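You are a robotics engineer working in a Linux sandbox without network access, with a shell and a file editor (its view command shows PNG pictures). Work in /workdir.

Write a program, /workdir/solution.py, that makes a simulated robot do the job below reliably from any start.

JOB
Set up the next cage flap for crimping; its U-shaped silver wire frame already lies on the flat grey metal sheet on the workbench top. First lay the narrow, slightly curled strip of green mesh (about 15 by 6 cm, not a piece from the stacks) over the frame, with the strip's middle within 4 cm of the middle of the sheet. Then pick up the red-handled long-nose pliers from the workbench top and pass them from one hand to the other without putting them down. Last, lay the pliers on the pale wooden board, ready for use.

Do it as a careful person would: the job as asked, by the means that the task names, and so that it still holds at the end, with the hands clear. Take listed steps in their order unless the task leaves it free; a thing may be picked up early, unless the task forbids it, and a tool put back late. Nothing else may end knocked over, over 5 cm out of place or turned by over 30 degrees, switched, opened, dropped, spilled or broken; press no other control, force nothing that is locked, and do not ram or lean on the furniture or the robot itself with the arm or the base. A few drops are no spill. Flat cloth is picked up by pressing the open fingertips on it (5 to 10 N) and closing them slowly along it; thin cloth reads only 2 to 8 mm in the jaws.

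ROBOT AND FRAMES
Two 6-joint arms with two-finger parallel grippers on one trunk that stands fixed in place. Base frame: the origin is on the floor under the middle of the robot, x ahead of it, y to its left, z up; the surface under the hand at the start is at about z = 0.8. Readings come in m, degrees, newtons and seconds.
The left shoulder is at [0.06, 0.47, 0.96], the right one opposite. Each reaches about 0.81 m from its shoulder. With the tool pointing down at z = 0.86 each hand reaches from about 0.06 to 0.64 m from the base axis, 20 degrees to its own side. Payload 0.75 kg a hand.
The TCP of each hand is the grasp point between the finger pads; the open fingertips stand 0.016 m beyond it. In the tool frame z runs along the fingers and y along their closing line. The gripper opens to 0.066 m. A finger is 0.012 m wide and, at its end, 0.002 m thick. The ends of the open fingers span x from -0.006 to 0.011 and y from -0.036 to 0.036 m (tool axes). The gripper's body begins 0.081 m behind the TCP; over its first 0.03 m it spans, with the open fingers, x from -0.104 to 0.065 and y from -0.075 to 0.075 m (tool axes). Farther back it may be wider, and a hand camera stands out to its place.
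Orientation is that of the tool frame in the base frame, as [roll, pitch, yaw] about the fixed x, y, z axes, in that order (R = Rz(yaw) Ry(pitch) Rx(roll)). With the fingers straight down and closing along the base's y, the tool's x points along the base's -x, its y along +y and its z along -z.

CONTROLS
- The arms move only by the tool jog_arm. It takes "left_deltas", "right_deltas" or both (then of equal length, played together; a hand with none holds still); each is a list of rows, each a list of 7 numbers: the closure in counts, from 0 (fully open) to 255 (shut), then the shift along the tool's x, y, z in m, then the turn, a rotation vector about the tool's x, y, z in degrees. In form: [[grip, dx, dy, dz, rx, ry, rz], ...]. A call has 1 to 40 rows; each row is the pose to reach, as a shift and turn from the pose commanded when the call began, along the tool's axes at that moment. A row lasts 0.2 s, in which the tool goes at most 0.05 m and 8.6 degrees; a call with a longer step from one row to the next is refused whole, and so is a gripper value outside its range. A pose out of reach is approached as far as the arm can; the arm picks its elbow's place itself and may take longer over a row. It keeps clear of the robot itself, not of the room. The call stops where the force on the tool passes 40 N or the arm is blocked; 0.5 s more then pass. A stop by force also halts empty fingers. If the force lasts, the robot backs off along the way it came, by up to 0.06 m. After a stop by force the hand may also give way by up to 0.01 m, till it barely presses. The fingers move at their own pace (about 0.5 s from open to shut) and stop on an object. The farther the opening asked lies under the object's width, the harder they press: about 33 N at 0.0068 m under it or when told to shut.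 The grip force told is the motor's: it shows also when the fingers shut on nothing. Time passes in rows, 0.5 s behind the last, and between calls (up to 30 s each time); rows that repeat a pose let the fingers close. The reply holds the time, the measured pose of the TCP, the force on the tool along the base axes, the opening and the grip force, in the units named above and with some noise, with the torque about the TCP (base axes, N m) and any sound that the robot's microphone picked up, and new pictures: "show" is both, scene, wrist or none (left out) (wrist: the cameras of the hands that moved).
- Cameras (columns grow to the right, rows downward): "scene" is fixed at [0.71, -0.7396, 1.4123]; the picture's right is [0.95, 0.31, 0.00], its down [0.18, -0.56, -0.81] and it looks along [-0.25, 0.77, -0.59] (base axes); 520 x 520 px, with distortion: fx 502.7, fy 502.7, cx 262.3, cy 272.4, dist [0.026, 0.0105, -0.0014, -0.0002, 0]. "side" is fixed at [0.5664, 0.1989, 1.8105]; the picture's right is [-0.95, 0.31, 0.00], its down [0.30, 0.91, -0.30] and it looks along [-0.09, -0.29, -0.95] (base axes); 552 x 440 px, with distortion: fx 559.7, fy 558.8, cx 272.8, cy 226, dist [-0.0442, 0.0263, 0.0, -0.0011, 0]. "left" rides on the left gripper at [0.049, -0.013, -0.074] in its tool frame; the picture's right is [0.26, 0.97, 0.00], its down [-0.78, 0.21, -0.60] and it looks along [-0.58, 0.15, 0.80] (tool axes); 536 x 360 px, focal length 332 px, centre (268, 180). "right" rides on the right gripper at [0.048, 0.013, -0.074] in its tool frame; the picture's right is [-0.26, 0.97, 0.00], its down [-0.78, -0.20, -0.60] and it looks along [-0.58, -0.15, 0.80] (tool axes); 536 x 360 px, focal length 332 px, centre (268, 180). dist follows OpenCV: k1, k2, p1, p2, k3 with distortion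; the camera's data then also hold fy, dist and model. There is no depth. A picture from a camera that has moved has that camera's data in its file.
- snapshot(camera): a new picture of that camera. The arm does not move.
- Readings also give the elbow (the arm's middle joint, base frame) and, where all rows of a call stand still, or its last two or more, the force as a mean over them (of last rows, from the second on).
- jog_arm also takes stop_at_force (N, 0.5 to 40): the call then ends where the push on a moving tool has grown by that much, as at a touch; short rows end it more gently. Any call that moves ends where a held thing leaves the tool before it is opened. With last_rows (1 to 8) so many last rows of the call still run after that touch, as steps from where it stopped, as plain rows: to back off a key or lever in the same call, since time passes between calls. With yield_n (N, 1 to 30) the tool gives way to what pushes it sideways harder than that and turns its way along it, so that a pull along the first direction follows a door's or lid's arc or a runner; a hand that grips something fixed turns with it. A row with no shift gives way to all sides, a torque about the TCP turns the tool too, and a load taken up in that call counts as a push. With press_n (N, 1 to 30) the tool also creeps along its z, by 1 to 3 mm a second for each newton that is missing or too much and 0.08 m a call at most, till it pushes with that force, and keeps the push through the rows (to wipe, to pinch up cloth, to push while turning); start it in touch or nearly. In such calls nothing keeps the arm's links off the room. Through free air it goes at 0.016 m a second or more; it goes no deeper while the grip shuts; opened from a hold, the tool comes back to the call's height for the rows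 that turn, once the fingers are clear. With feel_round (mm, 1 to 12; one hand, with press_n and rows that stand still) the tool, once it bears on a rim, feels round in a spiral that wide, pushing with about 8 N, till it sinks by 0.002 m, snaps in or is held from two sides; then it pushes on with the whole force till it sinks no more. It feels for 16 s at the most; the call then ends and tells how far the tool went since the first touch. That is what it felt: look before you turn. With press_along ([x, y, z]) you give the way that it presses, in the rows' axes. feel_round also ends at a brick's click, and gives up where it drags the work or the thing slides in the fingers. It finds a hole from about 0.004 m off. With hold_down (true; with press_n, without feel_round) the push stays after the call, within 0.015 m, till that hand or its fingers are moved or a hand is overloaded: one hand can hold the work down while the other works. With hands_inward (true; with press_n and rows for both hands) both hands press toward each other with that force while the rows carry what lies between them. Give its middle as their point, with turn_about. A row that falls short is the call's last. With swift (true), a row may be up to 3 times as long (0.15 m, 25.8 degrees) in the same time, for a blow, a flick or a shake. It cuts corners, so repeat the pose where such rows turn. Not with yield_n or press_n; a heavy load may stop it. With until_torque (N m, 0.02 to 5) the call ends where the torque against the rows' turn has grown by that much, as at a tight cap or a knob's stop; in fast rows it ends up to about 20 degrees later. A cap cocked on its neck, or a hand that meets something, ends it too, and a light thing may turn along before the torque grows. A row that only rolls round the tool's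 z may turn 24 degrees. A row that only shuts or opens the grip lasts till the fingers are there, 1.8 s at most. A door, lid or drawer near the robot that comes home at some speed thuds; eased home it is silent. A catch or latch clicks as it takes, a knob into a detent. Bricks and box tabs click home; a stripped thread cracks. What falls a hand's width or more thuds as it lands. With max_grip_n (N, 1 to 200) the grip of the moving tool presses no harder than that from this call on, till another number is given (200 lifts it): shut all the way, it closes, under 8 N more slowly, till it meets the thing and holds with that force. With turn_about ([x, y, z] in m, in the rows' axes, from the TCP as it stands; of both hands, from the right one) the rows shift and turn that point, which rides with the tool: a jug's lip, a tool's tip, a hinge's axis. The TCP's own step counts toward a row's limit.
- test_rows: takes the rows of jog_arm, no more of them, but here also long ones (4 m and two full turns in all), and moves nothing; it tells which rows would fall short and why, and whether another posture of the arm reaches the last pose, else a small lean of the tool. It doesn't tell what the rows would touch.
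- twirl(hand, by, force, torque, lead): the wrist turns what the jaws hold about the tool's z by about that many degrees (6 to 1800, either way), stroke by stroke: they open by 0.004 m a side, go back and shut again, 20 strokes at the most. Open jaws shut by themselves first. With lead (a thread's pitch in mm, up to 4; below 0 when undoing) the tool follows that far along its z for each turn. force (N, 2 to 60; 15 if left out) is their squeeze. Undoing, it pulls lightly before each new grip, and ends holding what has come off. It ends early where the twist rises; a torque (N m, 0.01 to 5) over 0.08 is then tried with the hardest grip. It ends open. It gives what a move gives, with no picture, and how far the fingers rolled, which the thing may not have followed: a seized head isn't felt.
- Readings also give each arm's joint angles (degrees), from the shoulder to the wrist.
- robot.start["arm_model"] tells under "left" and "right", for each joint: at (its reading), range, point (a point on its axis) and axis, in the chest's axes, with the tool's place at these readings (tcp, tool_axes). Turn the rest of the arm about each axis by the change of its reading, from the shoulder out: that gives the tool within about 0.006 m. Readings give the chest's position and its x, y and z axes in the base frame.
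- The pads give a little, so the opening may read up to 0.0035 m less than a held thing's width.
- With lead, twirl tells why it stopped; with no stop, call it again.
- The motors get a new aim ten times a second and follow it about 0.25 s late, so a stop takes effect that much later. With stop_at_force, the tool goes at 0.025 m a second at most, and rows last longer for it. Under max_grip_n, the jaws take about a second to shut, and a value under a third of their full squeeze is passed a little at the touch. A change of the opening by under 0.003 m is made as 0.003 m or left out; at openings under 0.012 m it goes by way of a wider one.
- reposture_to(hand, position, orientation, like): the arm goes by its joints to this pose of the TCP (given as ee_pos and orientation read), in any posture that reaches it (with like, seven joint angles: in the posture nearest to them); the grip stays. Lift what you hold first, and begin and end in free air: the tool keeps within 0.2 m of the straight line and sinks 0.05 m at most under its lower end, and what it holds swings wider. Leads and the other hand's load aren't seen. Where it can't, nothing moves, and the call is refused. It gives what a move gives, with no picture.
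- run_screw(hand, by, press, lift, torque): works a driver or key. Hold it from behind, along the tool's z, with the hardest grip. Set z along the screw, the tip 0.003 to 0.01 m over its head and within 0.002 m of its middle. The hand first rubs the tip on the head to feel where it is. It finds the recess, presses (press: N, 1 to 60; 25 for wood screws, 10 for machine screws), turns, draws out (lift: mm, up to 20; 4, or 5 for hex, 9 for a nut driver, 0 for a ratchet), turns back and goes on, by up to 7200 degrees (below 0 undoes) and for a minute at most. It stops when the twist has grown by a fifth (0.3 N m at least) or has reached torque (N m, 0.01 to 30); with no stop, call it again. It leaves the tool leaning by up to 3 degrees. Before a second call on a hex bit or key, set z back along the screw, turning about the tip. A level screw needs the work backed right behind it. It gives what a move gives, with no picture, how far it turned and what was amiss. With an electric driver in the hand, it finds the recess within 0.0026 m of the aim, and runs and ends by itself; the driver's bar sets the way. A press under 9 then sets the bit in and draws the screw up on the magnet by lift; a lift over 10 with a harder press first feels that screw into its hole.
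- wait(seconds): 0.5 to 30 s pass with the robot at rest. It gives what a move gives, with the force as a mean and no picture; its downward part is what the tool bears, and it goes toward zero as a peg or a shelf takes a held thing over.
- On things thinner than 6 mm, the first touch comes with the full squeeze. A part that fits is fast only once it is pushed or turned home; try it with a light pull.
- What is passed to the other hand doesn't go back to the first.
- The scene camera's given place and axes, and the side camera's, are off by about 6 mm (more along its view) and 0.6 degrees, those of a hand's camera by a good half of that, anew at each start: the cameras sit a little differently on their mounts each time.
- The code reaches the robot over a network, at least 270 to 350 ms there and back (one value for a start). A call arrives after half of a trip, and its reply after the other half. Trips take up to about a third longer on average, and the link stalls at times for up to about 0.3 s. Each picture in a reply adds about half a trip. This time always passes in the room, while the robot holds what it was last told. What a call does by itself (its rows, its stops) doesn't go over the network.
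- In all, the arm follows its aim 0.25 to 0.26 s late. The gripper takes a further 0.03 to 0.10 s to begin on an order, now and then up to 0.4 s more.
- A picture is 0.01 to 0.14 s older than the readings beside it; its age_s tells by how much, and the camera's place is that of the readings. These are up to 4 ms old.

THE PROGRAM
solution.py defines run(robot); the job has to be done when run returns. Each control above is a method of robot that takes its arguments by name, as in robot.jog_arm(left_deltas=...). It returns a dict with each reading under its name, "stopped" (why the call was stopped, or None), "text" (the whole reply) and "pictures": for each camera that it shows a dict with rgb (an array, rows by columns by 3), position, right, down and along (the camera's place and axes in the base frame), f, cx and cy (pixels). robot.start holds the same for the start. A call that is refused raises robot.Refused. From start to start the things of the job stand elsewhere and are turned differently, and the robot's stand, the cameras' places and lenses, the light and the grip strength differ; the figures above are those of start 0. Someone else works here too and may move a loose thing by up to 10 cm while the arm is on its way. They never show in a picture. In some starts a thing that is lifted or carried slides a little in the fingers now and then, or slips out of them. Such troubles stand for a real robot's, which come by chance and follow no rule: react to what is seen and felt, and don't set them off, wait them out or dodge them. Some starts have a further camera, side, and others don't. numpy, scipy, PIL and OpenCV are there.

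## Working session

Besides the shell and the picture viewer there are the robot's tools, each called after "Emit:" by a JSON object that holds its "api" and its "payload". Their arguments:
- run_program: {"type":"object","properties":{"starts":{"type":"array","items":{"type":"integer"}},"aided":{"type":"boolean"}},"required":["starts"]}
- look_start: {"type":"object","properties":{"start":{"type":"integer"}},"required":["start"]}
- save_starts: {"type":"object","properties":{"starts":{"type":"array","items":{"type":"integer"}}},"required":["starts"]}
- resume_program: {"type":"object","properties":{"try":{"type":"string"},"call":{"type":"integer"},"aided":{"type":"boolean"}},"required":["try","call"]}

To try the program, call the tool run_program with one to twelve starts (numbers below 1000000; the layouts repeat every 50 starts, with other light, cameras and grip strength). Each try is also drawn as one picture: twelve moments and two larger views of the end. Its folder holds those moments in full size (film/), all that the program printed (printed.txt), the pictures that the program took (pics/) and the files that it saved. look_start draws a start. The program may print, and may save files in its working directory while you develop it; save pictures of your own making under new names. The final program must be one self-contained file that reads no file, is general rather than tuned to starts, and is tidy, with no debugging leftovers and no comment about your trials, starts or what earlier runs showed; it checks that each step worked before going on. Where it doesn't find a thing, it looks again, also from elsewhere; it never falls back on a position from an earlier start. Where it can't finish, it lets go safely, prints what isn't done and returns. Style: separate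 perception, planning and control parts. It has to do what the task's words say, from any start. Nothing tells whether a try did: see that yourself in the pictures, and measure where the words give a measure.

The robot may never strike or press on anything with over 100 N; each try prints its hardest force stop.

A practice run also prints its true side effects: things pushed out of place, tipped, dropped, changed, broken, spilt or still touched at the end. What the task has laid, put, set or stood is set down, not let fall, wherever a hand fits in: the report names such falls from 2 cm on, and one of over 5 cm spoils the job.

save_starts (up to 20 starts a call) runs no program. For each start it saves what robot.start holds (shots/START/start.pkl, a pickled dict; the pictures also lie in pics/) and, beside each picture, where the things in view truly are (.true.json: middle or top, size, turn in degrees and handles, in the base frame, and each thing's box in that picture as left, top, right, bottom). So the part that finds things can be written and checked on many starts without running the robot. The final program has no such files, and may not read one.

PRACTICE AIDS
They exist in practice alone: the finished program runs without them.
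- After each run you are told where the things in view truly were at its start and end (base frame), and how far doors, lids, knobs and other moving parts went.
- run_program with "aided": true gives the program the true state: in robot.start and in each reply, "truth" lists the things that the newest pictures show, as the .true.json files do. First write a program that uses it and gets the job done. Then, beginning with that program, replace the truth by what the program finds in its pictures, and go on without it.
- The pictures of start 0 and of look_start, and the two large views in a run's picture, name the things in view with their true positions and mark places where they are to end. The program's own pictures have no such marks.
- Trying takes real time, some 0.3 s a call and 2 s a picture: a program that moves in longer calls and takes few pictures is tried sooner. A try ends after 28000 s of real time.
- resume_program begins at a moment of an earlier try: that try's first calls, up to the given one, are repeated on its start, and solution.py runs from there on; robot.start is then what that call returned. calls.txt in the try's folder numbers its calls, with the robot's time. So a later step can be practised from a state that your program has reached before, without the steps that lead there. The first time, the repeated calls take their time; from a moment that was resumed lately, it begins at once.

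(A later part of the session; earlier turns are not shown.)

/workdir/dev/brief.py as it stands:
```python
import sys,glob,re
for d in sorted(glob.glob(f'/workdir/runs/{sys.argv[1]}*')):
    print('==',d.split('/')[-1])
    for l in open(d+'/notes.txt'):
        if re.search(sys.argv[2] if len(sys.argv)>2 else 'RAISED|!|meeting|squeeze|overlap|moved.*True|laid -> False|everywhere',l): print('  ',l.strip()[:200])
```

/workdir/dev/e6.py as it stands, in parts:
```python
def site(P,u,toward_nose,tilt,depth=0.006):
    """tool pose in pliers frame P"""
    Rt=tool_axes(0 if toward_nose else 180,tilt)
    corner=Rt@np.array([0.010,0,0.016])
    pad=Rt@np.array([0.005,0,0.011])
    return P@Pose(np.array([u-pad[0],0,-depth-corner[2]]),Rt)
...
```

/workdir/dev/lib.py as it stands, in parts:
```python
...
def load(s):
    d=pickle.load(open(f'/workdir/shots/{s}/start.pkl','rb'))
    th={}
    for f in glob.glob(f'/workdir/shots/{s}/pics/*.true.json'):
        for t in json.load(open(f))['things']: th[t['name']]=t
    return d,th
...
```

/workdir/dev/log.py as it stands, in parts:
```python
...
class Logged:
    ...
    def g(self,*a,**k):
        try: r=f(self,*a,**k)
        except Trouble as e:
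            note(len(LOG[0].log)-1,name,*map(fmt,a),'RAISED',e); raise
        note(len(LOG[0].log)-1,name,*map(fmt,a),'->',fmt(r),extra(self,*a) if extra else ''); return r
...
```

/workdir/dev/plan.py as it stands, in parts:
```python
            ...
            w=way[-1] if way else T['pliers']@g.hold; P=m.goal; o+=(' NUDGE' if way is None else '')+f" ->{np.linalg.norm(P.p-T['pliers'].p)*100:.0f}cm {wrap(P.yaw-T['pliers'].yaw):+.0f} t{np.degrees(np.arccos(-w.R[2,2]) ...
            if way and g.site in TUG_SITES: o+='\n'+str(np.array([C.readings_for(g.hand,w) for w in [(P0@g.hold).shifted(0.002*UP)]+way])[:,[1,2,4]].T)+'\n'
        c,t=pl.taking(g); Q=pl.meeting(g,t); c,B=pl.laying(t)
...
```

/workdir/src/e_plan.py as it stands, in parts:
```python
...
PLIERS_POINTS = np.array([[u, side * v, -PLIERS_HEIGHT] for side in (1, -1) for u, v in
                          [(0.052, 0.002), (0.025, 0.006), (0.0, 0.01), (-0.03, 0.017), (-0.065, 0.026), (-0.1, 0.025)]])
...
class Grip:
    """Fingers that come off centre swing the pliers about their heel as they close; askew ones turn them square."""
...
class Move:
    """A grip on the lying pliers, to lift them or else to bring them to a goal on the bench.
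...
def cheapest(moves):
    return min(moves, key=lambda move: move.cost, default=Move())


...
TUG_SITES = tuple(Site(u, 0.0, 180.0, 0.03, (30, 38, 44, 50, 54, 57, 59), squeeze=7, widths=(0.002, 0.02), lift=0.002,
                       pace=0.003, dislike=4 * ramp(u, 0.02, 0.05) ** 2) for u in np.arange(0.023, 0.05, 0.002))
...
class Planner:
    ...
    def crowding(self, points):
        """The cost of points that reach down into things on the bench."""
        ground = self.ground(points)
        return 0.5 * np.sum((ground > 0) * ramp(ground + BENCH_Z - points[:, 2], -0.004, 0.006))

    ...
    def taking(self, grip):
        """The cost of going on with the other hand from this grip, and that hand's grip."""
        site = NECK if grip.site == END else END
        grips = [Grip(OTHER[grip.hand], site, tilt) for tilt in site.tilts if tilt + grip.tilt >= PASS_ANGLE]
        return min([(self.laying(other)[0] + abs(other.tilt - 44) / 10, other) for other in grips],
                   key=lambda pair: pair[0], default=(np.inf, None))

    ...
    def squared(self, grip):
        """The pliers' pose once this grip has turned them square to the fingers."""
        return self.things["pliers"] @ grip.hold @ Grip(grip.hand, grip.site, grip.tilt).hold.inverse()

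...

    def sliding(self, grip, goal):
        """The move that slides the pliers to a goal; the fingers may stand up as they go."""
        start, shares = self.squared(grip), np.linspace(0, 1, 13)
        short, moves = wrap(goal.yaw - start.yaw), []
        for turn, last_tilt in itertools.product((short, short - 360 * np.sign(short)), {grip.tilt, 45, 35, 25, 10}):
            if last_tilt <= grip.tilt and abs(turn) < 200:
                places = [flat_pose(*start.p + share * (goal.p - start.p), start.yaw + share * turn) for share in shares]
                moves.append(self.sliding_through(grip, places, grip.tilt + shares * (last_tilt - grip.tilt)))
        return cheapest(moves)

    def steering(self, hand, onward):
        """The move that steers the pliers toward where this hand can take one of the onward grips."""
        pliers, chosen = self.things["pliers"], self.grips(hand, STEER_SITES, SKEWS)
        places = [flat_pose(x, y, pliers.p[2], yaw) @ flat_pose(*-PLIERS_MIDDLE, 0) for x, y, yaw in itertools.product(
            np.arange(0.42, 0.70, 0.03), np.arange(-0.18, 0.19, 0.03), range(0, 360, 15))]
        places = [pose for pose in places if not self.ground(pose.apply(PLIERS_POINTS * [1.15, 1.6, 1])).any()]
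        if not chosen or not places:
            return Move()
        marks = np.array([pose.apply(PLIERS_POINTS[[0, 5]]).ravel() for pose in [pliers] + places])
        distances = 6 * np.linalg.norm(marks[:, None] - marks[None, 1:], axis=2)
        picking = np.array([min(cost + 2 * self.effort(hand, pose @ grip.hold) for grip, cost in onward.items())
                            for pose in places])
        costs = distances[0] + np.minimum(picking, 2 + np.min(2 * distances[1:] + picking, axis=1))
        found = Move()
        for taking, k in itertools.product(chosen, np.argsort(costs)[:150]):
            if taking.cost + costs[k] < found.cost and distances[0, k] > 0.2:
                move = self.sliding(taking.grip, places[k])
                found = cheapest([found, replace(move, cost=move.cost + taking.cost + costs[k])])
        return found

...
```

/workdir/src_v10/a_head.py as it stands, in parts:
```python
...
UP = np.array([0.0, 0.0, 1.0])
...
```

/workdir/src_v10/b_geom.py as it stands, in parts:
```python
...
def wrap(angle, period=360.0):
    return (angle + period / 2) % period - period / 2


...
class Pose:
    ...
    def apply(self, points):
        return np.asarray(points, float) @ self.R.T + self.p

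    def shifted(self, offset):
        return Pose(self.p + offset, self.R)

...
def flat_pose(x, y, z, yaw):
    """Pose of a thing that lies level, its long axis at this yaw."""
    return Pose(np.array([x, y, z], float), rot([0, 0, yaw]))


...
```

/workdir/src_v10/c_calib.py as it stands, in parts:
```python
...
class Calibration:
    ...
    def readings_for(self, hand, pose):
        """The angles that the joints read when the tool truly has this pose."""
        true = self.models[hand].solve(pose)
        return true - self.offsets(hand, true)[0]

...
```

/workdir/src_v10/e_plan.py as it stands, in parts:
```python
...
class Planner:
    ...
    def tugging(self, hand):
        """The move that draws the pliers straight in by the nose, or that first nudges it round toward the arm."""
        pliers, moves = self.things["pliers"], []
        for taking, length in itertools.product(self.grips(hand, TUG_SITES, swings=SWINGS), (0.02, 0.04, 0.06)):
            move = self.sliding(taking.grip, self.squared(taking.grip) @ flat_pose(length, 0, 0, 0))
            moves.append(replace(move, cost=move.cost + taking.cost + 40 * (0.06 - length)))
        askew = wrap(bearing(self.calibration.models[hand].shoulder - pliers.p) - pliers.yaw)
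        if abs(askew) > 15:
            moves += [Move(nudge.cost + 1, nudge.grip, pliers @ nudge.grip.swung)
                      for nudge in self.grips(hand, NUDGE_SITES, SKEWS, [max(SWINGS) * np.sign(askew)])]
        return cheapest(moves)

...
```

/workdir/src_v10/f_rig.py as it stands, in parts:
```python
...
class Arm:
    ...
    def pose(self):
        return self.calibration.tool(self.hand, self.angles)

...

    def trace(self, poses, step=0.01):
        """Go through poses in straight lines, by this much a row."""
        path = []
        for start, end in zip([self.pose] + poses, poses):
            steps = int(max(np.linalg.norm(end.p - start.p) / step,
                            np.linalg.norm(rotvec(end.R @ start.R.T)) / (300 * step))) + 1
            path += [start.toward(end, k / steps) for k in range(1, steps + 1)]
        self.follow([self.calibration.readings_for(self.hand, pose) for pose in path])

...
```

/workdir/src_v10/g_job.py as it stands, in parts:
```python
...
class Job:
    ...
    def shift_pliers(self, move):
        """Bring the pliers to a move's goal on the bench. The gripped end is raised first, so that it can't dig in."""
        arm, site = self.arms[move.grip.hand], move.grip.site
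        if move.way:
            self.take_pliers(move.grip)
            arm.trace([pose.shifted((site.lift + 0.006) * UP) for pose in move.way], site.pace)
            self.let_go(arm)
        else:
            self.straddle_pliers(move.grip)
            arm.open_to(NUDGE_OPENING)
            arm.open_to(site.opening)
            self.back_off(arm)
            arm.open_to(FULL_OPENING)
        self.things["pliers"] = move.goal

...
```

```bash
cd /workdir; python3 dev/brief.py 076 'RAISED|last_look|squeeze (7|1)|trace .1[23]. ' | cut -c1-130
```

```text
== 076_start517
   60 last_look [r (0.035, 0.0) t59 k0 s5] . -> Move 14.0 [r (0.037, 0.0) t59 k0 s5] (0.679,-0.039,0.807 y-147 t0)
   68 squeeze 7 -> None w9.9 z818.7
   69 trace [12] 0.003 RAISED the right hand was stopped: stopped in row 37 (right hand): the held thing left the tool; the comman
   71 squeeze 7 -> None w0.0 z832.9
   73 trace [2] 0.008 RAISED the right hand was stopped: stopped in row 4 (right hand): the force on the tool passed its limit at 
   81 last_look [r (0.011, 0.0) t54 k0 s0] . -> Move 5.9 [r (0.011, 0.0) t54 k0 s0] (0.576,-0.090,0.807 y-180 t0)
   89 squeeze 14 -> None w14.8 z818.3
   90 trace [13] 0.008 -> None err [-0.6  0.   1.8] dz -0.6 0.5 F [15.2, 13.9, -10.6] e67 p37
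   97 last_look [r NECK t44 k0.0 s0] . -> Move 1.0 [r NECK t44 k0.0 s0] None
== 076_start522
   59 last_look [r (0.033, 0.0) t59 k0 s0] . -> Move 13.2 [r (0.033, 0.0) t59 k0 s0] (0.681,-0.055,0.807 y-139 t0)
   73 squeeze 7 -> None w11.1 z817.8
   74 trace [12] 0.003 RAISED the right hand was stopped: stopped in row 31 (right hand): the held thing left the tool; the comman
   77 trace [2] 0.008 RAISED the right hand was stopped: stopped in row 5 (right hand): the force on the tool passed its limit at 
   79 trace [2] 0.008 RAISED the right hand was stopped: stopped in row 4 (right hand): the force on the tool passed its limit at 
   87 last_look [r (0.011, 0.0) t57 k0 s0] . -> Move 6.6 [r (0.011, 0.0) t57 k0 s0] (0.583,-0.077,0.807 y-135 t0)
   95 squeeze 14 -> None w15.1 z820.8
   96 trace [13] 0.008 -> None err [-3.8  0.6 -2.6] dz 4.3 0.8 F [20.0, 13.6, -8.0] e58 p30
   103 last_look [r NECK t44 k0.0 s0] . -> Move 1.3 [r NECK t44 k0.0 s0] None
== 076_start561
   61 last_look [l (0.027, 0.0) t57 k0 s10] . -> Move 12.5 [l (0.025, 0.0) t59 k0 s10] (0.655,0.035,0.807 y140 t0)
   75 squeeze 7 -> None w13.8 z818.0
   76 trace [12] 0.003 RAISED the left hand was stopped: stopped in row 35 (left hand): the held thing left the tool; the commande
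   85 last_look [l (0.011, 0.0) t50 k0 s0] . -> Move 6.8 [l (0.011, 0.0) t50 k0 s0] (0.609,0.132,0.807 y150 t0)
   93 squeeze 14 -> None w15.0 z819.8
   94 trace [13] 0.008 -> None err [-6.  -1.4 -2.4] dz 5.4 0.7 F [20.8, -12.7, -8.0] e61 p28
   101 last_look [l NECK t44 k0.0 s0] . -> Move 1.9 [l NECK t44 k0.0 s0] None
== 076_start567
   57 last_look [r (0.035, 0.0) t59 k0 s5] . -> Move 13.8 [r (0.035, 0.0) t59 k0 s5] (0.678,-0.040,0.807 y-147 t0)
   65 squeeze 7 -> None w10.6 z818.0
   66 trace [12] 0.003 RAISED the right hand was stopped: stopped in row 28 (right hand): the held thing left the tool; the comman
   78 last_look [r (0.045, 0.0) t59 k0 s0] . -> Move 15.6 [r (0.045, 0.0) t59 k0 s0] (0.691,-0.039,0.807 y-145 t0)
   86 squeeze 7 -> None w7.9 z818.4
   87 trace [12] 0.003 RAISED the right hand was stopped: stopped in row 33 (right hand): the held thing left the tool; the comman
   96 last_look [r (0.019, 0.0) t57 k0 s0] . -> Move 8.1 [r (0.019, 0.0) t57 k0 s0] (0.576,-0.090,0.807 y-180 t0)
   104 squeeze 10 -> None w15.2 z817.2
   105 trace [13] 0.008 -> None err [-1.9  1.2 -1.6] dz 2.4 0.9 F [7.6, 8.3, -10.3] e70 p38
   112 last_look [r NECK t44 k0.0 s0] . -> Move 1.0 [r NECK t44 k0.0 s0] None
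== 076_start572
   66 last_look [r (0.033, 0.0) t59 k0 s0] . -> Move 13.3 [r (0.035, 0.0) t59 k0 s0] (0.681,-0.055,0.807 y-139 t0)
   74 squeeze 7 -> None w11.1 z818.5
   75 trace [12] 0.003 RAISED the right hand was stopped: stopped in row 38 (right hand): the held thing left the tool; the comman
   77 squeeze 7 -> None w0.0 z834.1
   79 trace [2] 0.008 RAISED the right hand was stopped: stopped in row 4 (right hand): the force on the tool passed its limit at 
   81 trace [2] 0.008 RAISED the right hand was stopped: stopped in row 4 (right hand): the force on the tool passed its limit at 
   83 trace [2] 0.008 RAISED the right hand was stopped: stopped in row 4 (right hand): the force on the tool passed its limit at 
   91 last_look [r (0.011, 0.0) t50 k0 s0] . -> Move 5.5 [r (0.011, 0.0) t50 k0 s0] (0.583,-0.077,0.807 y-135 t0)
   99 squeeze 14 -> None w15.0 z819.0
   100 trace [13] 0.008 -> None err [-5.1 -1.1 -1.9] dz 4.5 0.6 F [20.8, 13.5, -9.0] e57 p30
   107 last_look [r NECK t44 k0.0 s0] . -> Move 1.4 [r NECK t44 k0.0 s0] None
== 076_start617
   58 last_look [r (0.037, 0.0) t59 k0 s5] . -> Move 14.1 [r (0.037, 0.0) t59 k0 s5] (0.679,-0.039,0.807 y-147 t0)
   66 squeeze 7 -> None w9.6 z818.5
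   67 trace [12] 0.003 RAISED the right hand was stopped: stopped in row 28 (right hand): the held thing left the tool; the comman
   77 last_look [r (0.019, 0.0) t57 k0 s0] . -> Move 8.1 [r (0.019, 0.0) t57 k0 s0] (0.576,-0.090,0.807 y-180 t0)
   85 squeeze 10 -> None w15.4 z819.3
   86 trace [13] 0.008 -> None err [-5.3  1.4 -0.5] dz 4.7 1.0 F [12.8, 12.9, -11.0] e70 p38
   93 last_look [r NECK t44 k0.0 s0] . -> Move 1.0 [r NECK t44 k0.0 s0] None
== 076_start667
   60 last_look [r (0.035, 0.0) t59 k0 s5] . -> Move 14.0 [r (0.037, 0.0) t59 k0 s5] (0.679,-0.039,0.807 y-147 t0)
   68 squeeze 7 -> None w9.5 z819.0
   69 trace [12] 0.003 RAISED the right hand was stopped: stopped in row 37 (right hand): the held thing left the tool; the comman
   71 squeeze 7 -> None w0.0 z832.7
   73 trace [2] 0.008 RAISED the right hand was stopped: stopped in row 4 (right hand): the force on the tool passed its limit at 
   75 trace [2] 0.008 RAISED the right hand was stopped: stopped in row 5 (right hand): the force on the tool passed its limit at 
   83 last_look [r (0.011, 0.0) t54 k0 s0] . -> Move 5.8 [r (0.011, 0.0) t54 k0 s0] (0.576,-0.090,0.807 y180 t0)
   91 squeeze 14 -> None w15.0 z819.2
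   92 trace [13] 0.008 -> None err [-6.1  2.9 -1.9] dz 6.0 0.7 F [14.3, 13.3, -9.5] e66 p37
   99 last_look [r NECK t44 k0.0 s0] . -> Move 1.0 [r NECK t44 k0.0 s0] None
```

```bash
cd /workdir; cp src_v10/e_plan.py src_v10/g_job.py src/; python3 - <<'E'
s=open('src/e_plan.py').read()
a=s.index('    def sliding(self, grip, goal):'); b=s.index('    def steering(self, hand, onward):')
s=s[:a]+'''    def sliding(self, grip, goal, rises):
        """The move that slides the pliers to a goal; as they go, the fingers stand up by one of these angles."""
        start, shares = self.squared(grip), np.linspace(0, 1, 13)
        short, moves = wrap(goal.yaw - start.yaw), []
        for turn, rise in itertools.product((short, short - 360 * np.sign(short)), rises):
            if rise <= grip.tilt and abs(turn) < 200:
                places = [flat_pose(*start.p + share * (goal.p - start.p), start.yaw + share * turn) for share in shares]
                way = [place @ Grip(grip.hand, grip.site, grip.tilt - share * rise).hold
                       for place, share in zip(places, shares)]
                effort = np.mean([self.effort(grip.hand, pose) for pose in way])
                if np.isfinite(effort):
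                    angles = [self.calibration.readings_for(grip.hand, pose) for pose in way]
                    scrape = np.mean([self.crowding(place.apply(PLIERS_POINTS)) for place in places])
                    if np.abs(np.diff(angles, axis=0)).max() < 30:
                        moves.append(Move(effort + 3 * scrape + rise / 60, grip, goal, way))
        return cheapest(moves)

'''+s[b:]
s=s.replace("self.sliding(taking.grip, places[k])","self.sliding(taking.grip, places[k], (0, 10, 20, 32, 45))")
s=s.replace("@ flat_pose(length, 0, 0, 0))","@ flat_pose(length, 0, 0, 0), (0, 4, 8))")
open('src/e_plan.py','w').write(s)
s=open('src/f_rig.py').read()
s=s.replace('''    def trace(self, poses, step=0.01):
        """Go through poses in straight lines, by this much a row."""
        path = []
        for start, end in zip([self.pose] + poses, poses):
''','''    def trace(self, poses, pace=0.01):
        """Go through poses in straight lines, by this much a row; the pace may be given for each of them."""
        path = []
        for start, end, step in zip([self.pose] + poses, poses, np.broadcast_to(pace, len(poses))):
''')
open('src/f_rig.py','w').write(s)
s=open('src/g_job.py').read()
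s=s.replace('''            arm.trace([pose.shifted((site.lift + 0.006) * UP) for pose in move.way], site.pace)
''','''            arm.trace([pose.shifted((site.lift + 0.006) * UP) for pose in move.way],
                      [0.015] + [site.pace] * len(move.way[1:]))
''')
open('src/g_job.py','w').write(s)
s=open('/workdir/dev/plan.py').read()
s=s.replace("if way and g.site in TUG_SITES:","if 0:")
open('/workdir/dev/plan.py','w').write(s)
s=open('/workdir/dev/log.py').read()
open('/workdir/dev/log.py','w').write(s)
E
dev/mk.sh; python3 dev/plan.py "[11,17,22,29,36,7,8,9,13,15,19,23,24,28,34]"
```

```text
11 sr | l 29 t54 k0 s10 e28 p20 c12.7 ->6cm +10 t46 | l 11 t44 k0 s0 e40 p27 c4.0 ->7cm +11 t34 | l NECK t44 k0.0 s0 e43 p32 c1.4 || t44 lay 1.3 e36 m26 RIGHT .....XX. board [0.35, 0.24] 82 3s
17 sr | r 43 t57 k0 s5 e28 p16 c14.8 ->6cm +5 t49 | r 11 t50 k0 s0 e37 p20 c4.6 ->8cm -17 t40 | r NECK t44 k0.0 s0 e42 p26 c1.1 || t44 lay 0.9 e99 m44 2s
22 sr | r 35 t57 k0 s0 e28 p18 c13.2 ->6cm +0 t49 | r 11 t44 k0 s0 e32 p31 c4.6 ->7cm -26 t44 | r NECK t44 k0.0 s0 e42 p26 c1.4 || t44 lay 1.3 e130 m26 3s
29 sr | r 19 t57 k20 s0 e27 p17 c8.8 ->12cm -5 t57 | r NECK t44 k0.0 s0 e42 p29 c1.1 || t44 lay 0.9 e88 m44 2s
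36 sr | r 28 t57 k-10 s-10 e28 p24 c13.5 NUDGE ->1cm -10 t57 | r 19 t57 k-20 s0 e28 p17 c9.1 ->13cm -14 t37 | r NECK t44 k0.0 s0 e43 p32 c1.1 || t44 lay 0.9 e99 m44 3s
 7 sr | l 11 t38 k30 s0 e37 p39 c6.5 ->7cm +51 t38 | l NECK t44 k0.0 s0 e43 p32 c1.5 || t44 lay 1.4 e40 m25 RIGHT .....XX. board [0.4, 0.23] 78 3s
 8 sr | l 11 t54 k-20 s0 e30 p26 c7.5 ->12cm -18 t44 | l NECK t44 k0.0 s0 e46 p40 c2.3 || t44 lay 2.2 e36 m10 RIGHT .....XX. board [0.38, 0.2] 0 3s
 9 sr | l 11 t57 k0 s0 e27 p17 c6.7 ->12cm +14 t37 | l NECK t44 k0.0 s0 e44 p34 c1.0 || t44 lay 0.9 e45 m44 RIGHT ........ board [0.35, 0.16] 96 4s
13 sr | r 11 t54 k0 s0 e32 p18 c5.5 ->11cm -29 t54 | r NECK t44 k0.0 s0 e46 p29 c1.0 || t44 lay 0.9 e93 m44 2s
15 sr | r 11 t50 k10 s0 e41 p37 c3.8 ->6cm +18 t50 | r NECK t44 k0.0 s0 e45 p25 c1.0 || t44 lay 0.9 e104 m44 3s
19 sr | r 19 t57 k0 s0 e28 p18 c7.7 ->12cm -14 t57 | r NECK t44 k0.0 s0 e45 p25 c1.0 || t44 lay 0.9 e104 m44 3s
23 sr | r 11 t44 k10 s0 e38 p32 c3.7 ->5cm +7 t44 | r NECK t44 k0.0 s0 e42 p26 c1.2 || t44 lay 1.1 e127 m44 2s
24 sr | l -86 t44 k20 s0 e33 p41 c8.6 ->5cm +53 t34 | l END t44 k0.0 s0 e45 p30 c2.0 || t44 lay 1.9 e31 m31 RIGHT .XX..XX. board [0.35, 0.19] -97 8s
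28 sr | r 11 t44 k10 s0 e38 p36 c3.6 ->5cm +14 t44 | r NECK t44 k0.0 s0 e42 p26 c1.1 || t44 lay 0.9 e104 m44 1s
34 sr | r 11 t57 k30 s0 e30 p56 c7.0 ->8cm +46 t57 | r NECK t44 k0.0 s0 e48 p31 c1.1 || t44 lay 1.0 e117 m44 4s
```

Emit:
{"api": "run_program", "payload": {"starts": [517,567,617,667,522,572]}}

```text
start 517: the program ran to its end; ended at 295 s after 122 calls; force stops 1, the hardest at 40 N; side effects: none; picture: runs/077_start517/film.png
truly, at the start (base frame, m): curled fifteen by six centimetre mesh panel middle [0.356, -0.019, 0.807], turned 34.0 degrees; zinc sheet middle [0.46, -0.23, 0.801], turned -90.0 degrees; long-nose pliers middle [0.738, 0.008, 0.807], turned -153.0 degrees; cage base board middle [0.43, 0.15, 0.807], turned 0.0 degrees; wire frame middle [0.501, -0.209, 0.803], turned -90.0 degrees; bottle cap middle [0.639, -0.431, 0.995], turned -70.0 degrees; water bottle middle [0.639, -0.431, 0.899], turned -70.0 degrees
truly, at the end (base frame, m): curled fifteen by six centimetre mesh panel middle [0.452, -0.219, 0.81], turned 0.0 degrees; zinc sheet middle [0.46, -0.23, 0.801], turned -90.0 degrees; long-nose pliers middle [0.762, 0.019, 0.807], turned -147.0 degrees; cage base board middle [0.43, 0.15, 0.807], turned 0.0 degrees; wire frame middle [0.501, -0.209, 0.803], turned -90.0 degrees; bottle cap middle [0.639, -0.431, 0.995], turned -70.0 degrees
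truly, parts that move: long-nose pliers handle turns from 0 (shut) to 30 (open) degrees: 0 at the start, 0 to 0 on the way, 0 at the end; row of wire tips turns from 0 (shut) to 120 (open) degrees: -0 at the start, -0 to -0 on the way, -0 at the end; row of wire tips turns from 0 (shut) to 120 (open) degrees: -0 at the start, -0 to -0 on the way, -0 at the end; row of wire tips turns from 0 (shut) to 120 (open) degrees: -0 at the start, -0 to -0 on the way, -0 at the end; row of wire tips turns from 0 (shut) to 120 (open) degrees: -0 at the start, -0 to -0 on the way, -0 at the end; row of wire tips turns from 0 (shut) to 120 (open) degrees: -0 at the start, -0 to -0 on the way, -0 at the end; row of wire ends turns from 0 (shut) to 100 (open) degrees: 0 at the start, 0 to 0 on the way, 0 at the end
Trying again: the right hand was stopped: stopped in row 5 (right hand): the force on the tool passed its limit at 40 N (the readings are from after the stop); the commanded pose is now the measured one.
While withdrawing, the right hand was stopped: stopped in row 4 (right hand): the held thing left the tool; the commanded pose is now the measured one.
Trying again: the pliers lie out of reach.
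Trying again: the pliers lie out of reach.
Trying again: the pliers lie out of reach.
Trying again: the pliers lie out of reach.
Not done: pass the pliers from hand to hand; lay the pliers on the board. In the end the pliers lie out of reach.

start 567: the program ran to its end; ended at 309 s after 139 calls; force stops 0; side effects: none; picture: runs/077_start567/film.png
truly, at the start (base frame, m): curled fifteen by six centimetre mesh panel middle [0.356, -0.019, 0.807], turned 34.0 degrees; zinc sheet middle [0.46, -0.23, 0.801], turned -90.0 degrees; long-nose pliers middle [0.738, 0.008, 0.807], turned -153.0 degrees; cage base board middle [0.43, 0.15, 0.807], turned 0.0 degrees; wire frame middle [0.501, -0.209, 0.803], turned -90.0 degrees; bottle cap middle [0.639, -0.431, 0.995], turned -70.0 degrees; water bottle middle [0.639, -0.431, 0.899], turned -70.0 degrees
truly, at the end (base frame, m): curled fifteen by six centimetre mesh panel middle [0.449, -0.219, 0.81], turned 1.0 degrees; zinc sheet middle [0.46, -0.23, 0.801], turned -90.0 degrees; long-nose pliers middle [0.435, 0.144, 0.822], turned -1.0 degrees; cage base board middle [0.43, 0.15, 0.807], turned 0.0 degrees; wire frame middle [0.501, -0.209, 0.803], turned -90.0 degrees; long-nose pliers handle middle [0.415, 0.168, 0.822], turned to 0.5 degrees (shut 0.0, open 30.0); bottle cap middle [0.639, -0.431, 0.995], turned -70.0 degrees
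truly, parts that move: long-nose pliers handle turns from 0 (shut) to 30 (open) degrees: 0 at the start, 0 to 0.5 on the way, 0.5 at the end; row of wire tips turns from 0 (shut) to 120 (open) degrees: 0 at the start, 0 to 0 on the way, 0 at the end; row of wire tips turns from 0 (shut) to 120 (open) degrees: -0 at the start, -0 to -0 on the way, -0 at the end; row of wire tips turns from 0 (shut) to 120 (open) degrees: -0 at the start, -0 to -0 on the way, -0 at the end; row of wire tips turns from 0 (shut) to 120 (open) degrees: -0 at the start, -0 to -0 on the way, -0 at the end; row of wire tips turns from 0 (shut) to 120 (open) degrees: -0 at the start, -0 to -0 on the way, -0 at the end; row of wire tips turns from 0 (shut) to 120 (open) degrees: -0 at the start, -0 to -0 on the way, -0 at the end; row of wire tips turns from 0 (shut) to 120 (open) degrees: -0 at the start, -0 to -0 on the way, -0 at the end
Done: the strip lies over the frame, and the pliers changed hands and lie on the board.

start 617: the program ran to its end; ended at 346 s after 151 calls; force stops 1, the hardest at 40 N; side effects: none; picture: runs/077_start617/film.png
truly, at the start (base frame, m): curled fifteen by six centimetre mesh panel middle [0.356, -0.019, 0.807], turned 34.0 degrees; zinc sheet middle [0.46, -0.23, 0.801], turned -90.0 degrees; long-nose pliers middle [0.738, 0.008, 0.807], turned -153.0 degrees; cage base board middle [0.43, 0.15, 0.807], turned 0.0 degrees; wire frame middle [0.501, -0.209, 0.803], turned -90.0 degrees; bottle cap middle [0.639, -0.431, 0.995], turned -70.0 degrees
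truly, at the end (base frame, m): curled fifteen by six centimetre mesh panel middle [0.452, -0.219, 0.81], turned 0.0 degrees; zinc sheet middle [0.46, -0.23, 0.801], turned -90.0 degrees; long-nose pliers middle [0.434, 0.144, 0.822], turned 0.0 degrees; cage base board middle [0.43, 0.149, 0.807], turned 0.0 degrees; wire frame middle [0.501, -0.209, 0.803], turned -90.0 degrees; long-nose pliers handle middle [0.413, 0.168, 0.822], turned to 0.5 degrees (shut 0.0, open 30.0); bottle cap middle [0.639, -0.431, 0.995], turned -70.0 degrees
truly, parts that move: long-nose pliers handle turns from 0 (shut) to 30 (open) degrees: 0 at the start, 0 to 0.5 on the way, 0.5 at the end; row of wire tips turns from 0 (shut) to 120 (open) degrees: -0 at the start, -0 to -0 on the way, -0 at the end; row of wire tips turns from 0 (shut) to 120 (open) degrees: -0 at the start, -0 to -0 on the way, -0 at the end; row of wire tips turns from 0 (shut) to 120 (open) degrees: 0 at the start, 0 to 0 on the way, 0 at the end; row of wire tips turns from 0 (shut) to 120 (open) degrees: -0 at the start, -0 to -0 on the way, -0 at the end; row of wire tips turns from 0 (shut) to 120 (open) degrees: -0 at the start, -0 to -0 on the way, -0 at the end; row of wire tips turns from 0 (shut) to 120 (open) degrees: -0 at the start, -0 to -0 on the way, -0 at the end; row of wire tips turns from 0 (shut) to 120 (open) degrees: -0 at the start, -0 to -0 on the way, -0 at the end
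Trying again: the right hand was stopped: stopped in row 4 (right hand): the force on the tool passed its limit at 40 N (the readings are from after the stop); the commanded pose is now the measured one.
Done: the strip lies over the frame, and the pliers changed hands and lie on the board.

start 667: the program ran to its end; ended at 350 s after 157 calls; force stops 1, the hardest at 40 N; side effects: none; picture: runs/077_start667/film.png
truly, at the start (base frame, m): curled fifteen by six centimetre mesh panel middle [0.356, -0.019, 0.807], turned 34.0 degrees; zinc sheet middle [0.46, -0.23, 0.801], turned -90.0 degrees; long-nose pliers middle [0.738, 0.008, 0.807], turned -153.0 degrees; cage base board middle [0.43, 0.15, 0.807], turned 0.0 degrees; wire frame middle [0.501, -0.209, 0.803], turned -90.0 degrees; bottle cap middle [0.639, -0.431, 0.995], turned -70.0 degrees; water bottle middle [0.639, -0.431, 0.899], turned -70.0 degrees
truly, at the end (base frame, m): curled fifteen by six centimetre mesh panel middle [0.455, -0.217, 0.81], turned 0.0 degrees; zinc sheet middle [0.46, -0.23, 0.801], turned -90.0 degrees; long-nose pliers middle [0.434, 0.145, 0.822], turned 1.0 degrees; cage base board middle [0.43, 0.15, 0.807], turned 0.0 degrees; wire frame middle [0.501, -0.209, 0.803], turned -90.0 degrees; long-nose pliers handle middle [0.413, 0.168, 0.822], turned to 0.5 degrees (shut 0.0, open 30.0); bottle cap middle [0.639, -0.431, 0.995], turned -70.0 degrees
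truly, parts that move: row of wire tips turns from 0 (shut) to 120 (open) degrees: -0 at the start, -0 to -0 on the way, -0 at the end; row of wire tips turns from 0 (shut) to 120 (open) degrees: -0 at the start, -0 to -0 on the way, -0 at the end; row of wire tips turns from 0 (shut) to 120 (open) degrees: -0 at the start, -0 to -0 on the way, -0 at the end; long-nose pliers handle turns from 0 (shut) to 30 (open) degrees: 0 at the start, 0 to 0.5 on the way, 0.5 at the end; row of wire tips turns from 0 (shut) to 120 (open) degrees: -0 at the start, -0 to -0 on the way, -0 at the end; row of wire tips turns from 0 (shut) to 120 (open) degrees: -0 at the start, -0 to -0 on the way, -0 at the end; row of wire tips turns from 0 (shut) to 120 (open) degrees: -0 at the start, -0 to -0 on the way, -0 at the end; row of wire tips turns from 0 (shut) to 120 (open) degrees: 0 at the start, 0 to 0 on the way, 0 at the end
Trying again: the right hand was stopped: stopped in row 5 (right hand): the force on the tool passed its limit at 40 N (the readings are from after the stop); the commanded pose is now the measured one.
Done: the strip lies over the frame, and the pliers changed hands and lie on the board.

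start 522: the program ran to its end; ended at 299 s after 136 calls; force stops 0; side effects: none; picture: runs/077_start522/film.png
truly, at the start (base frame, m): curled fifteen by six centimetre mesh panel middle [0.427, -0.029, 0.807], turned 107.0 degrees; zinc sheet middle [0.46, -0.23, 0.801], turned -90.0 degrees; long-nose pliers middle [0.729, -0.002, 0.807], turned -139.0 degrees; cage base board middle [0.353, 0.202, 0.807], turned -68.0 degrees; wire frame middle [0.501, -0.209, 0.803], turned -90.0 degrees; bottle cap middle [0.639, -0.431, 0.995], turned -70.0 degrees; water bottle middle [0.639, -0.431, 0.899], turned -70.0 degrees
truly, at the end (base frame, m): curled fifteen by six centimetre mesh panel middle [0.449, -0.218, 0.81], turned -180.0 degrees; zinc sheet middle [0.46, -0.23, 0.801], turned -90.0 degrees; long-nose pliers middle [0.347, 0.199, 0.822], turned -82.0 degrees; cage base board middle [0.353, 0.202, 0.807], turned -68.0 degrees; long-nose pliers handle middle [0.368, 0.223, 0.822], turned to 0.7 degrees (shut 0.0, open 30.0); wire frame middle [0.501, -0.209, 0.803], turned -90.0 degrees; bottle cap middle [0.639, -0.431, 0.995], turned -70.0 degrees
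truly, parts that move: long-nose pliers handle turns from 0 (shut) to 30 (open) degrees: 0 at the start, 0 to 0.7 on the way, 0.7 at the end
Done: the strip lies over the frame, and the pliers changed hands and lie on the board.

start 572: the program ran to its end; ended at 299 s after 132 calls; force stops 0; side effects: none; picture: runs/077_start572/film.png
truly, at the start (base frame, m): curled fifteen by six centimetre mesh panel middle [0.427, -0.029, 0.807], turned 106.0 degrees; zinc sheet middle [0.46, -0.23, 0.801], turned -90.0 degrees; long-nose pliers middle [0.729, -0.002, 0.807], turned -139.0 degrees; cage base board middle [0.353, 0.202, 0.807], turned -68.0 degrees; wire frame middle [0.501, -0.209, 0.803], turned -90.0 degrees; bottle cap middle [0.639, -0.431, 0.995], turned -70.0 degrees; water bottle middle [0.639, -0.431, 0.899], turned -70.0 degrees
truly, at the end (base frame, m): curled fifteen by six centimetre mesh panel middle [0.447, -0.221, 0.81], turned 180.0 degrees; zinc sheet middle [0.46, -0.23, 0.801], turned -90.0 degrees; long-nose pliers middle [0.348, 0.2, 0.822], turned -82.0 degrees; cage base board middle [0.354, 0.202, 0.807], turned -68.0 degrees; long-nose pliers handle middle [0.368, 0.224, 0.822], turned to 0.4 degrees (shut 0.0, open 30.0); wire frame middle [0.501, -0.209, 0.803], turned -90.0 degrees; bottle cap middle [0.639, -0.431, 0.995], turned -70.0 degrees
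truly, parts that move: long-nose pliers handle turns from 0 (shut) to 30 (open) degrees: 0 at the start, 0 to 0.5 on the way, 0.4 at the end; row of wire tips turns from 0 (shut) to 120 (open) degrees: -0 at the start, -0 to -0 on the way, -0 at the end
Done: the strip lies over the frame, and the pliers changed hands and lie on the board.
```

```bash
cd /workdir; python3 dev/brief.py 077 'RAISED|last_look.*Move [1-9][0-9]|squeeze (7|1)|trace .1[23]. ' | cut -c1-130
```

```text
== 077_start517
   60 last_look [r (0.039, 0.0) t57 k0 s5] . -> Move 14.2 [r (0.039, 0.0) t57 k0 s5] (0.668,-0.046,0.807 y-147 t0)
   68 squeeze 7 -> None w9.0 z819.1
   69 trace [13] [13] RAISED the right hand was stopped: stopped in row 5 (right hand): the force on the tool passed its limit at 
   71 squeeze 7 -> None w9.0 z832.5
   73 trace [1] 0.004 RAISED the right hand was stopped: stopped in row 4 (right hand): the held thing left the tool; the commande
   73 set_down r (0.715,-0.009,0.807 y-152 t0) RAISED the right hand was stopped: stopped in row 4 (right hand): the held thing le
== 077_start522
   63 last_look [r (0.033, 0.0) t57 k0 s0] . -> Move 13.2 [r (0.035, 0.0) t57 k0 s0] (0.671,-0.064,0.807 y-139 t0)
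   71 squeeze 7 -> None w10.5 z820.3
   72 trace [13] [13] -> None err [-6.8 -1.3 -0.6] dz 5.5 1.1 F [24.7, 12.7, -9.3] e50 p17
   87 squeeze 14 -> None w14.9 z819.9
   88 trace [13] [13] -> None err [-7.1  0.7 -3.2] dz 7.0 0.8 F [16.2, 12.9, -9.3] e56 p30
== 077_start567
   57 last_look [r (0.043, 0.0) t57 k0 s0] . -> Move 15.4 [r (0.041, 0.0) t59 k0 s0] (0.665,-0.035,0.807 y-152 t0)
   71 squeeze 7 -> None w9.6 z818.6
   72 trace [13] [13] -> None err [-8.3  0.  -2.4] dz 8.0 1.2 F [17.6, 17.3, -10.6] e52 p12
   87 squeeze 14 -> None w14.9 z821.0
   88 trace [13] [13] -> None err [-5.9  2.4 -2.2] dz 5.9 1.2 F [14.3, 16.2, -10.6] e63 p40
== 077_start572
   57 last_look [r (0.037, 0.0) t57 k0 s0] . -> Move 13.5 [r (0.037, 0.0) t57 k0 s0] (0.673,-0.064,0.807 y-139 t0)
   65 squeeze 7 -> None w9.9 z820.2
   66 trace [13] [13] -> None err [-2.5 -0.7 -1.4] dz 2.8 0.6 F [22.9, 12.2, -10.2] e51 p17
   81 squeeze 14 -> None w15.0 z819.3
   82 trace [13] [13] -> None err [-7.4 -0.8 -3.3] dz 7.3 1.2 F [17.4, 13.6, -7.9] e57 p30
== 077_start617
   58 last_look [r (0.039, 0.0) t57 k0 s5] . -> Move 14.3 [r (0.039, 0.0) t57 k0 s5] (0.668,-0.046,0.807 y-147 t0)
   66 squeeze 7 -> None w9.6 z817.9
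   67 trace [13] [13] RAISED the right hand was stopped: stopped in row 4 (right hand): the force on the tool passed its limit at 
   77 last_look [r (0.039, 0.0) t57 k0 s0] . -> Move 13.9 [r (0.037, 0.0) t57 k0 s0] (0.669,-0.050,0.807 y-145 t0)
   85 squeeze 7 -> None w9.9 z819.0
   86 trace [13] [13] -> None err [-0.9 -0.7  1.2] dz -0.1 0.4 F [16.6, 12.1, -9.5] e51 p13
   101 squeeze 14 -> None w15.0 z818.4
   102 trace [13] [13] -> None err [-2.1  2.7 -0.6] dz 1.9 1.0 F [17.5, 15.4, -8.4] e61 p37
== 077_start667
   58 last_look [r (0.039, 0.0) t57 k0 s5] . -> Move 14.2 [r (0.039, 0.0) t57 k0 s5] (0.668,-0.046,0.807 y-147 t0)
   66 squeeze 7 -> None w9.1 z818.7
   67 trace [13] [13] RAISED the right hand was stopped: stopped in row 5 (right hand): the force on the tool passed its limit at 
   77 last_look [r (0.037, 0.0) t57 k0 s0] . -> Move 13.9 [r (0.037, 0.0) t57 k0 s0] (0.671,-0.051,0.807 y-144 t0)
   85 squeeze 7 -> None w10.5 z818.9
   86 trace [13] [13] -> None err [-1.5  0.1 -0.5] dz 1.5 0.6 F [24.2, 15.1, -8.9] e51 p13
   101 squeeze 14 -> None w15.0 z820.7
   102 trace [13] [13] -> None err [-3.9  2.7 -2. ] dz 4.1 0.9 F [16.6, 16.6, -9.7] e60 p37
```

```bash
cd /workdir; python3 - <<'E'
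import pickle,numpy as np,glob,re
np.set_printoptions(suppress=True,linewidth=200,precision=1)
for d in ['077_start517','074_start567','077_start617','077_start667','074_start617']:
    log=pickle.load(open(f'runs/{d}/log.pkl','rb')); print(d)
    for k,(n,kw,r) in enumerate(log):
        if r.get('stopped') and 'limit' in r['stopped']:
            for i in range(k-1,k+2):
                n,kw,r=log[i]
                print('  ',i,n,len(kw.get('right_deltas',[])),r['time_s'],np.array(r['right_ee_pos'])*1e3,round(np.linalg.norm(r['right_ft_force'])),np.array(r['right_joint angles'])[[1,3,5]],r['right_width'],(r['stopped'] or '')[:17],'BACK' if 'back' in r['text'] else '')
print(log[68][2]['text'][:900])
E
```

```text
077_start517
   68 jog_arm 7 144.2 [688.7 -46.8 824.4] 8 [68.2 38.8 14.5] 0.009  
   69 jog_arm 26 146.0 [687.  -46.  838.2] 30 [66.2 40.  15.4] 0.009 stopped in row 5  
   70 reposture_to 0 147.0 [686.9 -46.  838. ] 3 [66.3 39.9 15.4] 0.009  
074_start567
   74 jog_arm 7 153.1 [688.2 -43.3 823.9] 6 [68.8 37.5 15.3] 0.0096  
   75 jog_arm 28 154.7 [688.5 -44.  824.7] 20 [68.7 37.6 15.5] 0.0096 stopped in row 4  
   76 reposture_to 0 155.8 [688.5 -43.9 824.7] 2 [68.7 37.6 15.5] 0.0096  
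   93 jog_arm 7 198.6 [688.9 -45.6 824.3] 30 [68.5 38.1 14.9] 0.0092  
   94 jog_arm 27 200.3 [690.1 -44.  838.9] 35 [67.2 38.6 14.8] 0.0089 stopped in row 5  
   95 reposture_to 0 201.3 [689.5 -44.2 837.9] 4 [67.3 38.4 15.2] 0.0089  
077_start617
   66 jog_arm 7 140.4 [688.9 -45.1 823.5] 22 [68.9 37.4 15.6] 0.0096  
   67 jog_arm 26 142.0 [687.5 -46.2 830. ] 29 [67.3 39.3 15.3] 0.0096 stopped in row 4  
   68 reposture_to 0 143.0 [687.6 -46.2 830. ] 5 [67.4 39.2 15.3] 0.0096  
077_start667
   66 jog_arm 7 139.5 [687.8 -45.6 824.7] 27 [68.2 38.4 15.3] 0.0091  
   67 jog_arm 26 141.2 [686.9 -47.  833.8] 32 [66.6 40.3 14.8] 0.0091 stopped in row 5  
   68 reposture_to 0 142.2 [686.6 -46.8 834.1] 13 [66.6 40.  15.4] 0.0091  
074_start617
   67 jog_arm 7 142.9 [687.6 -42.8 824.4] 9 [68.7 37.7 15.2] 0.0093  
   68 jog_arm 28 144.9 [687.5 -43.9 834.2] 25 [67.2 38.9 15.2] 0.0093 stopped in row 6  
   69 reposture_to 0 145.9 [688.  -44.5 834.2] 4 [67.3 38.8 15.2] 0.0093  
   86 jog_arm 7 187.8 [689.3 -43.6 823.7] 15 [69.1 37.2 15.2] 0.0099  
   87 jog_arm 28 189.6 [688.5 -44.1 825.9] 11 [68.6 37.6 15.5] 0.0099 stopped in row 5  
   88 reposture_to 0 190.6 [688.5 -44.2 825.8] 1 [68.6 37.6 15.5] 0.0099  
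   105 jog_arm 7 232.5 [687.9 -43.  824.3] 32 [68.8 37.4 15.5] 0.0102  
   106 jog_arm 28 234.5 [689.5 -42.1 842.3] 34 [66.9 38.5 14.9] 0.0102 stopped in row 6  
   107 reposture_to 0 235.5 [689.3 -42.3 842.5] 28 [66.9 38.2 15.5] 0.0102  
   128 jog_arm 7 283.2 [688.2 -43.9 824.2] 6 [68.7 37.8 15.1] 0.0086  
   129 jog_arm 28 285.1 [687.3 -43.7 833.7] 31 [67.4 38.7 15.4] 0.0083 stopped in row 6  
   130 reposture_to 0 286.2 [687.4 -43.6 833.8] 8 [67.4 38.6 15.4] 0.0083  
time_s: 144.9
left_ee_pos: [0.2087, 0.3697, 1.0846]
left_orientation: [-173.8, -11.5, -179.8]
left_ft_force: [0.7, -1.6, 0.6]
left_ft_torque: [-0.01, -0.09, 0.05]
left_width: 0.0659
left_finger_force: 0.0
left_joint angles: [22.6, -29.3, 0.0, 113.9, 10.5, 103.5, 25.2]
left_elbow: [-0.0281, 0.506, 1.251]
right_ee_pos: [0.6875, -0.0439, 0.8342]
right_orientation: [-176.5, 58.7, -142.5]
right_ft_force: [-19.9, -14.3, 3.7]
right_ft_torque: [0.0, -0.13, -0.01]
right_width: 0.0093
right_finger_force: 11.5
right_joint angles: [34.4, 67.2, 0.0, 38.9, -3.6, 15.2, 1.8]
right_elbow: [0.3069, -0.3011, 1.021]
right joints allow a turn about the tool's z of: [170.0, -180.0]
chest position: [0.0001, 0.0001, 0.96]
chest axes: [[1.0, 0.0, 0.0], [0.0, 1.0, 0.0], [0.0, 0.0, 1.0]]
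stops so far: 1, the hardest at 40 N
stopped in row 6 (right hand): the force on the tool passed its limit at 40 N (the readings
```

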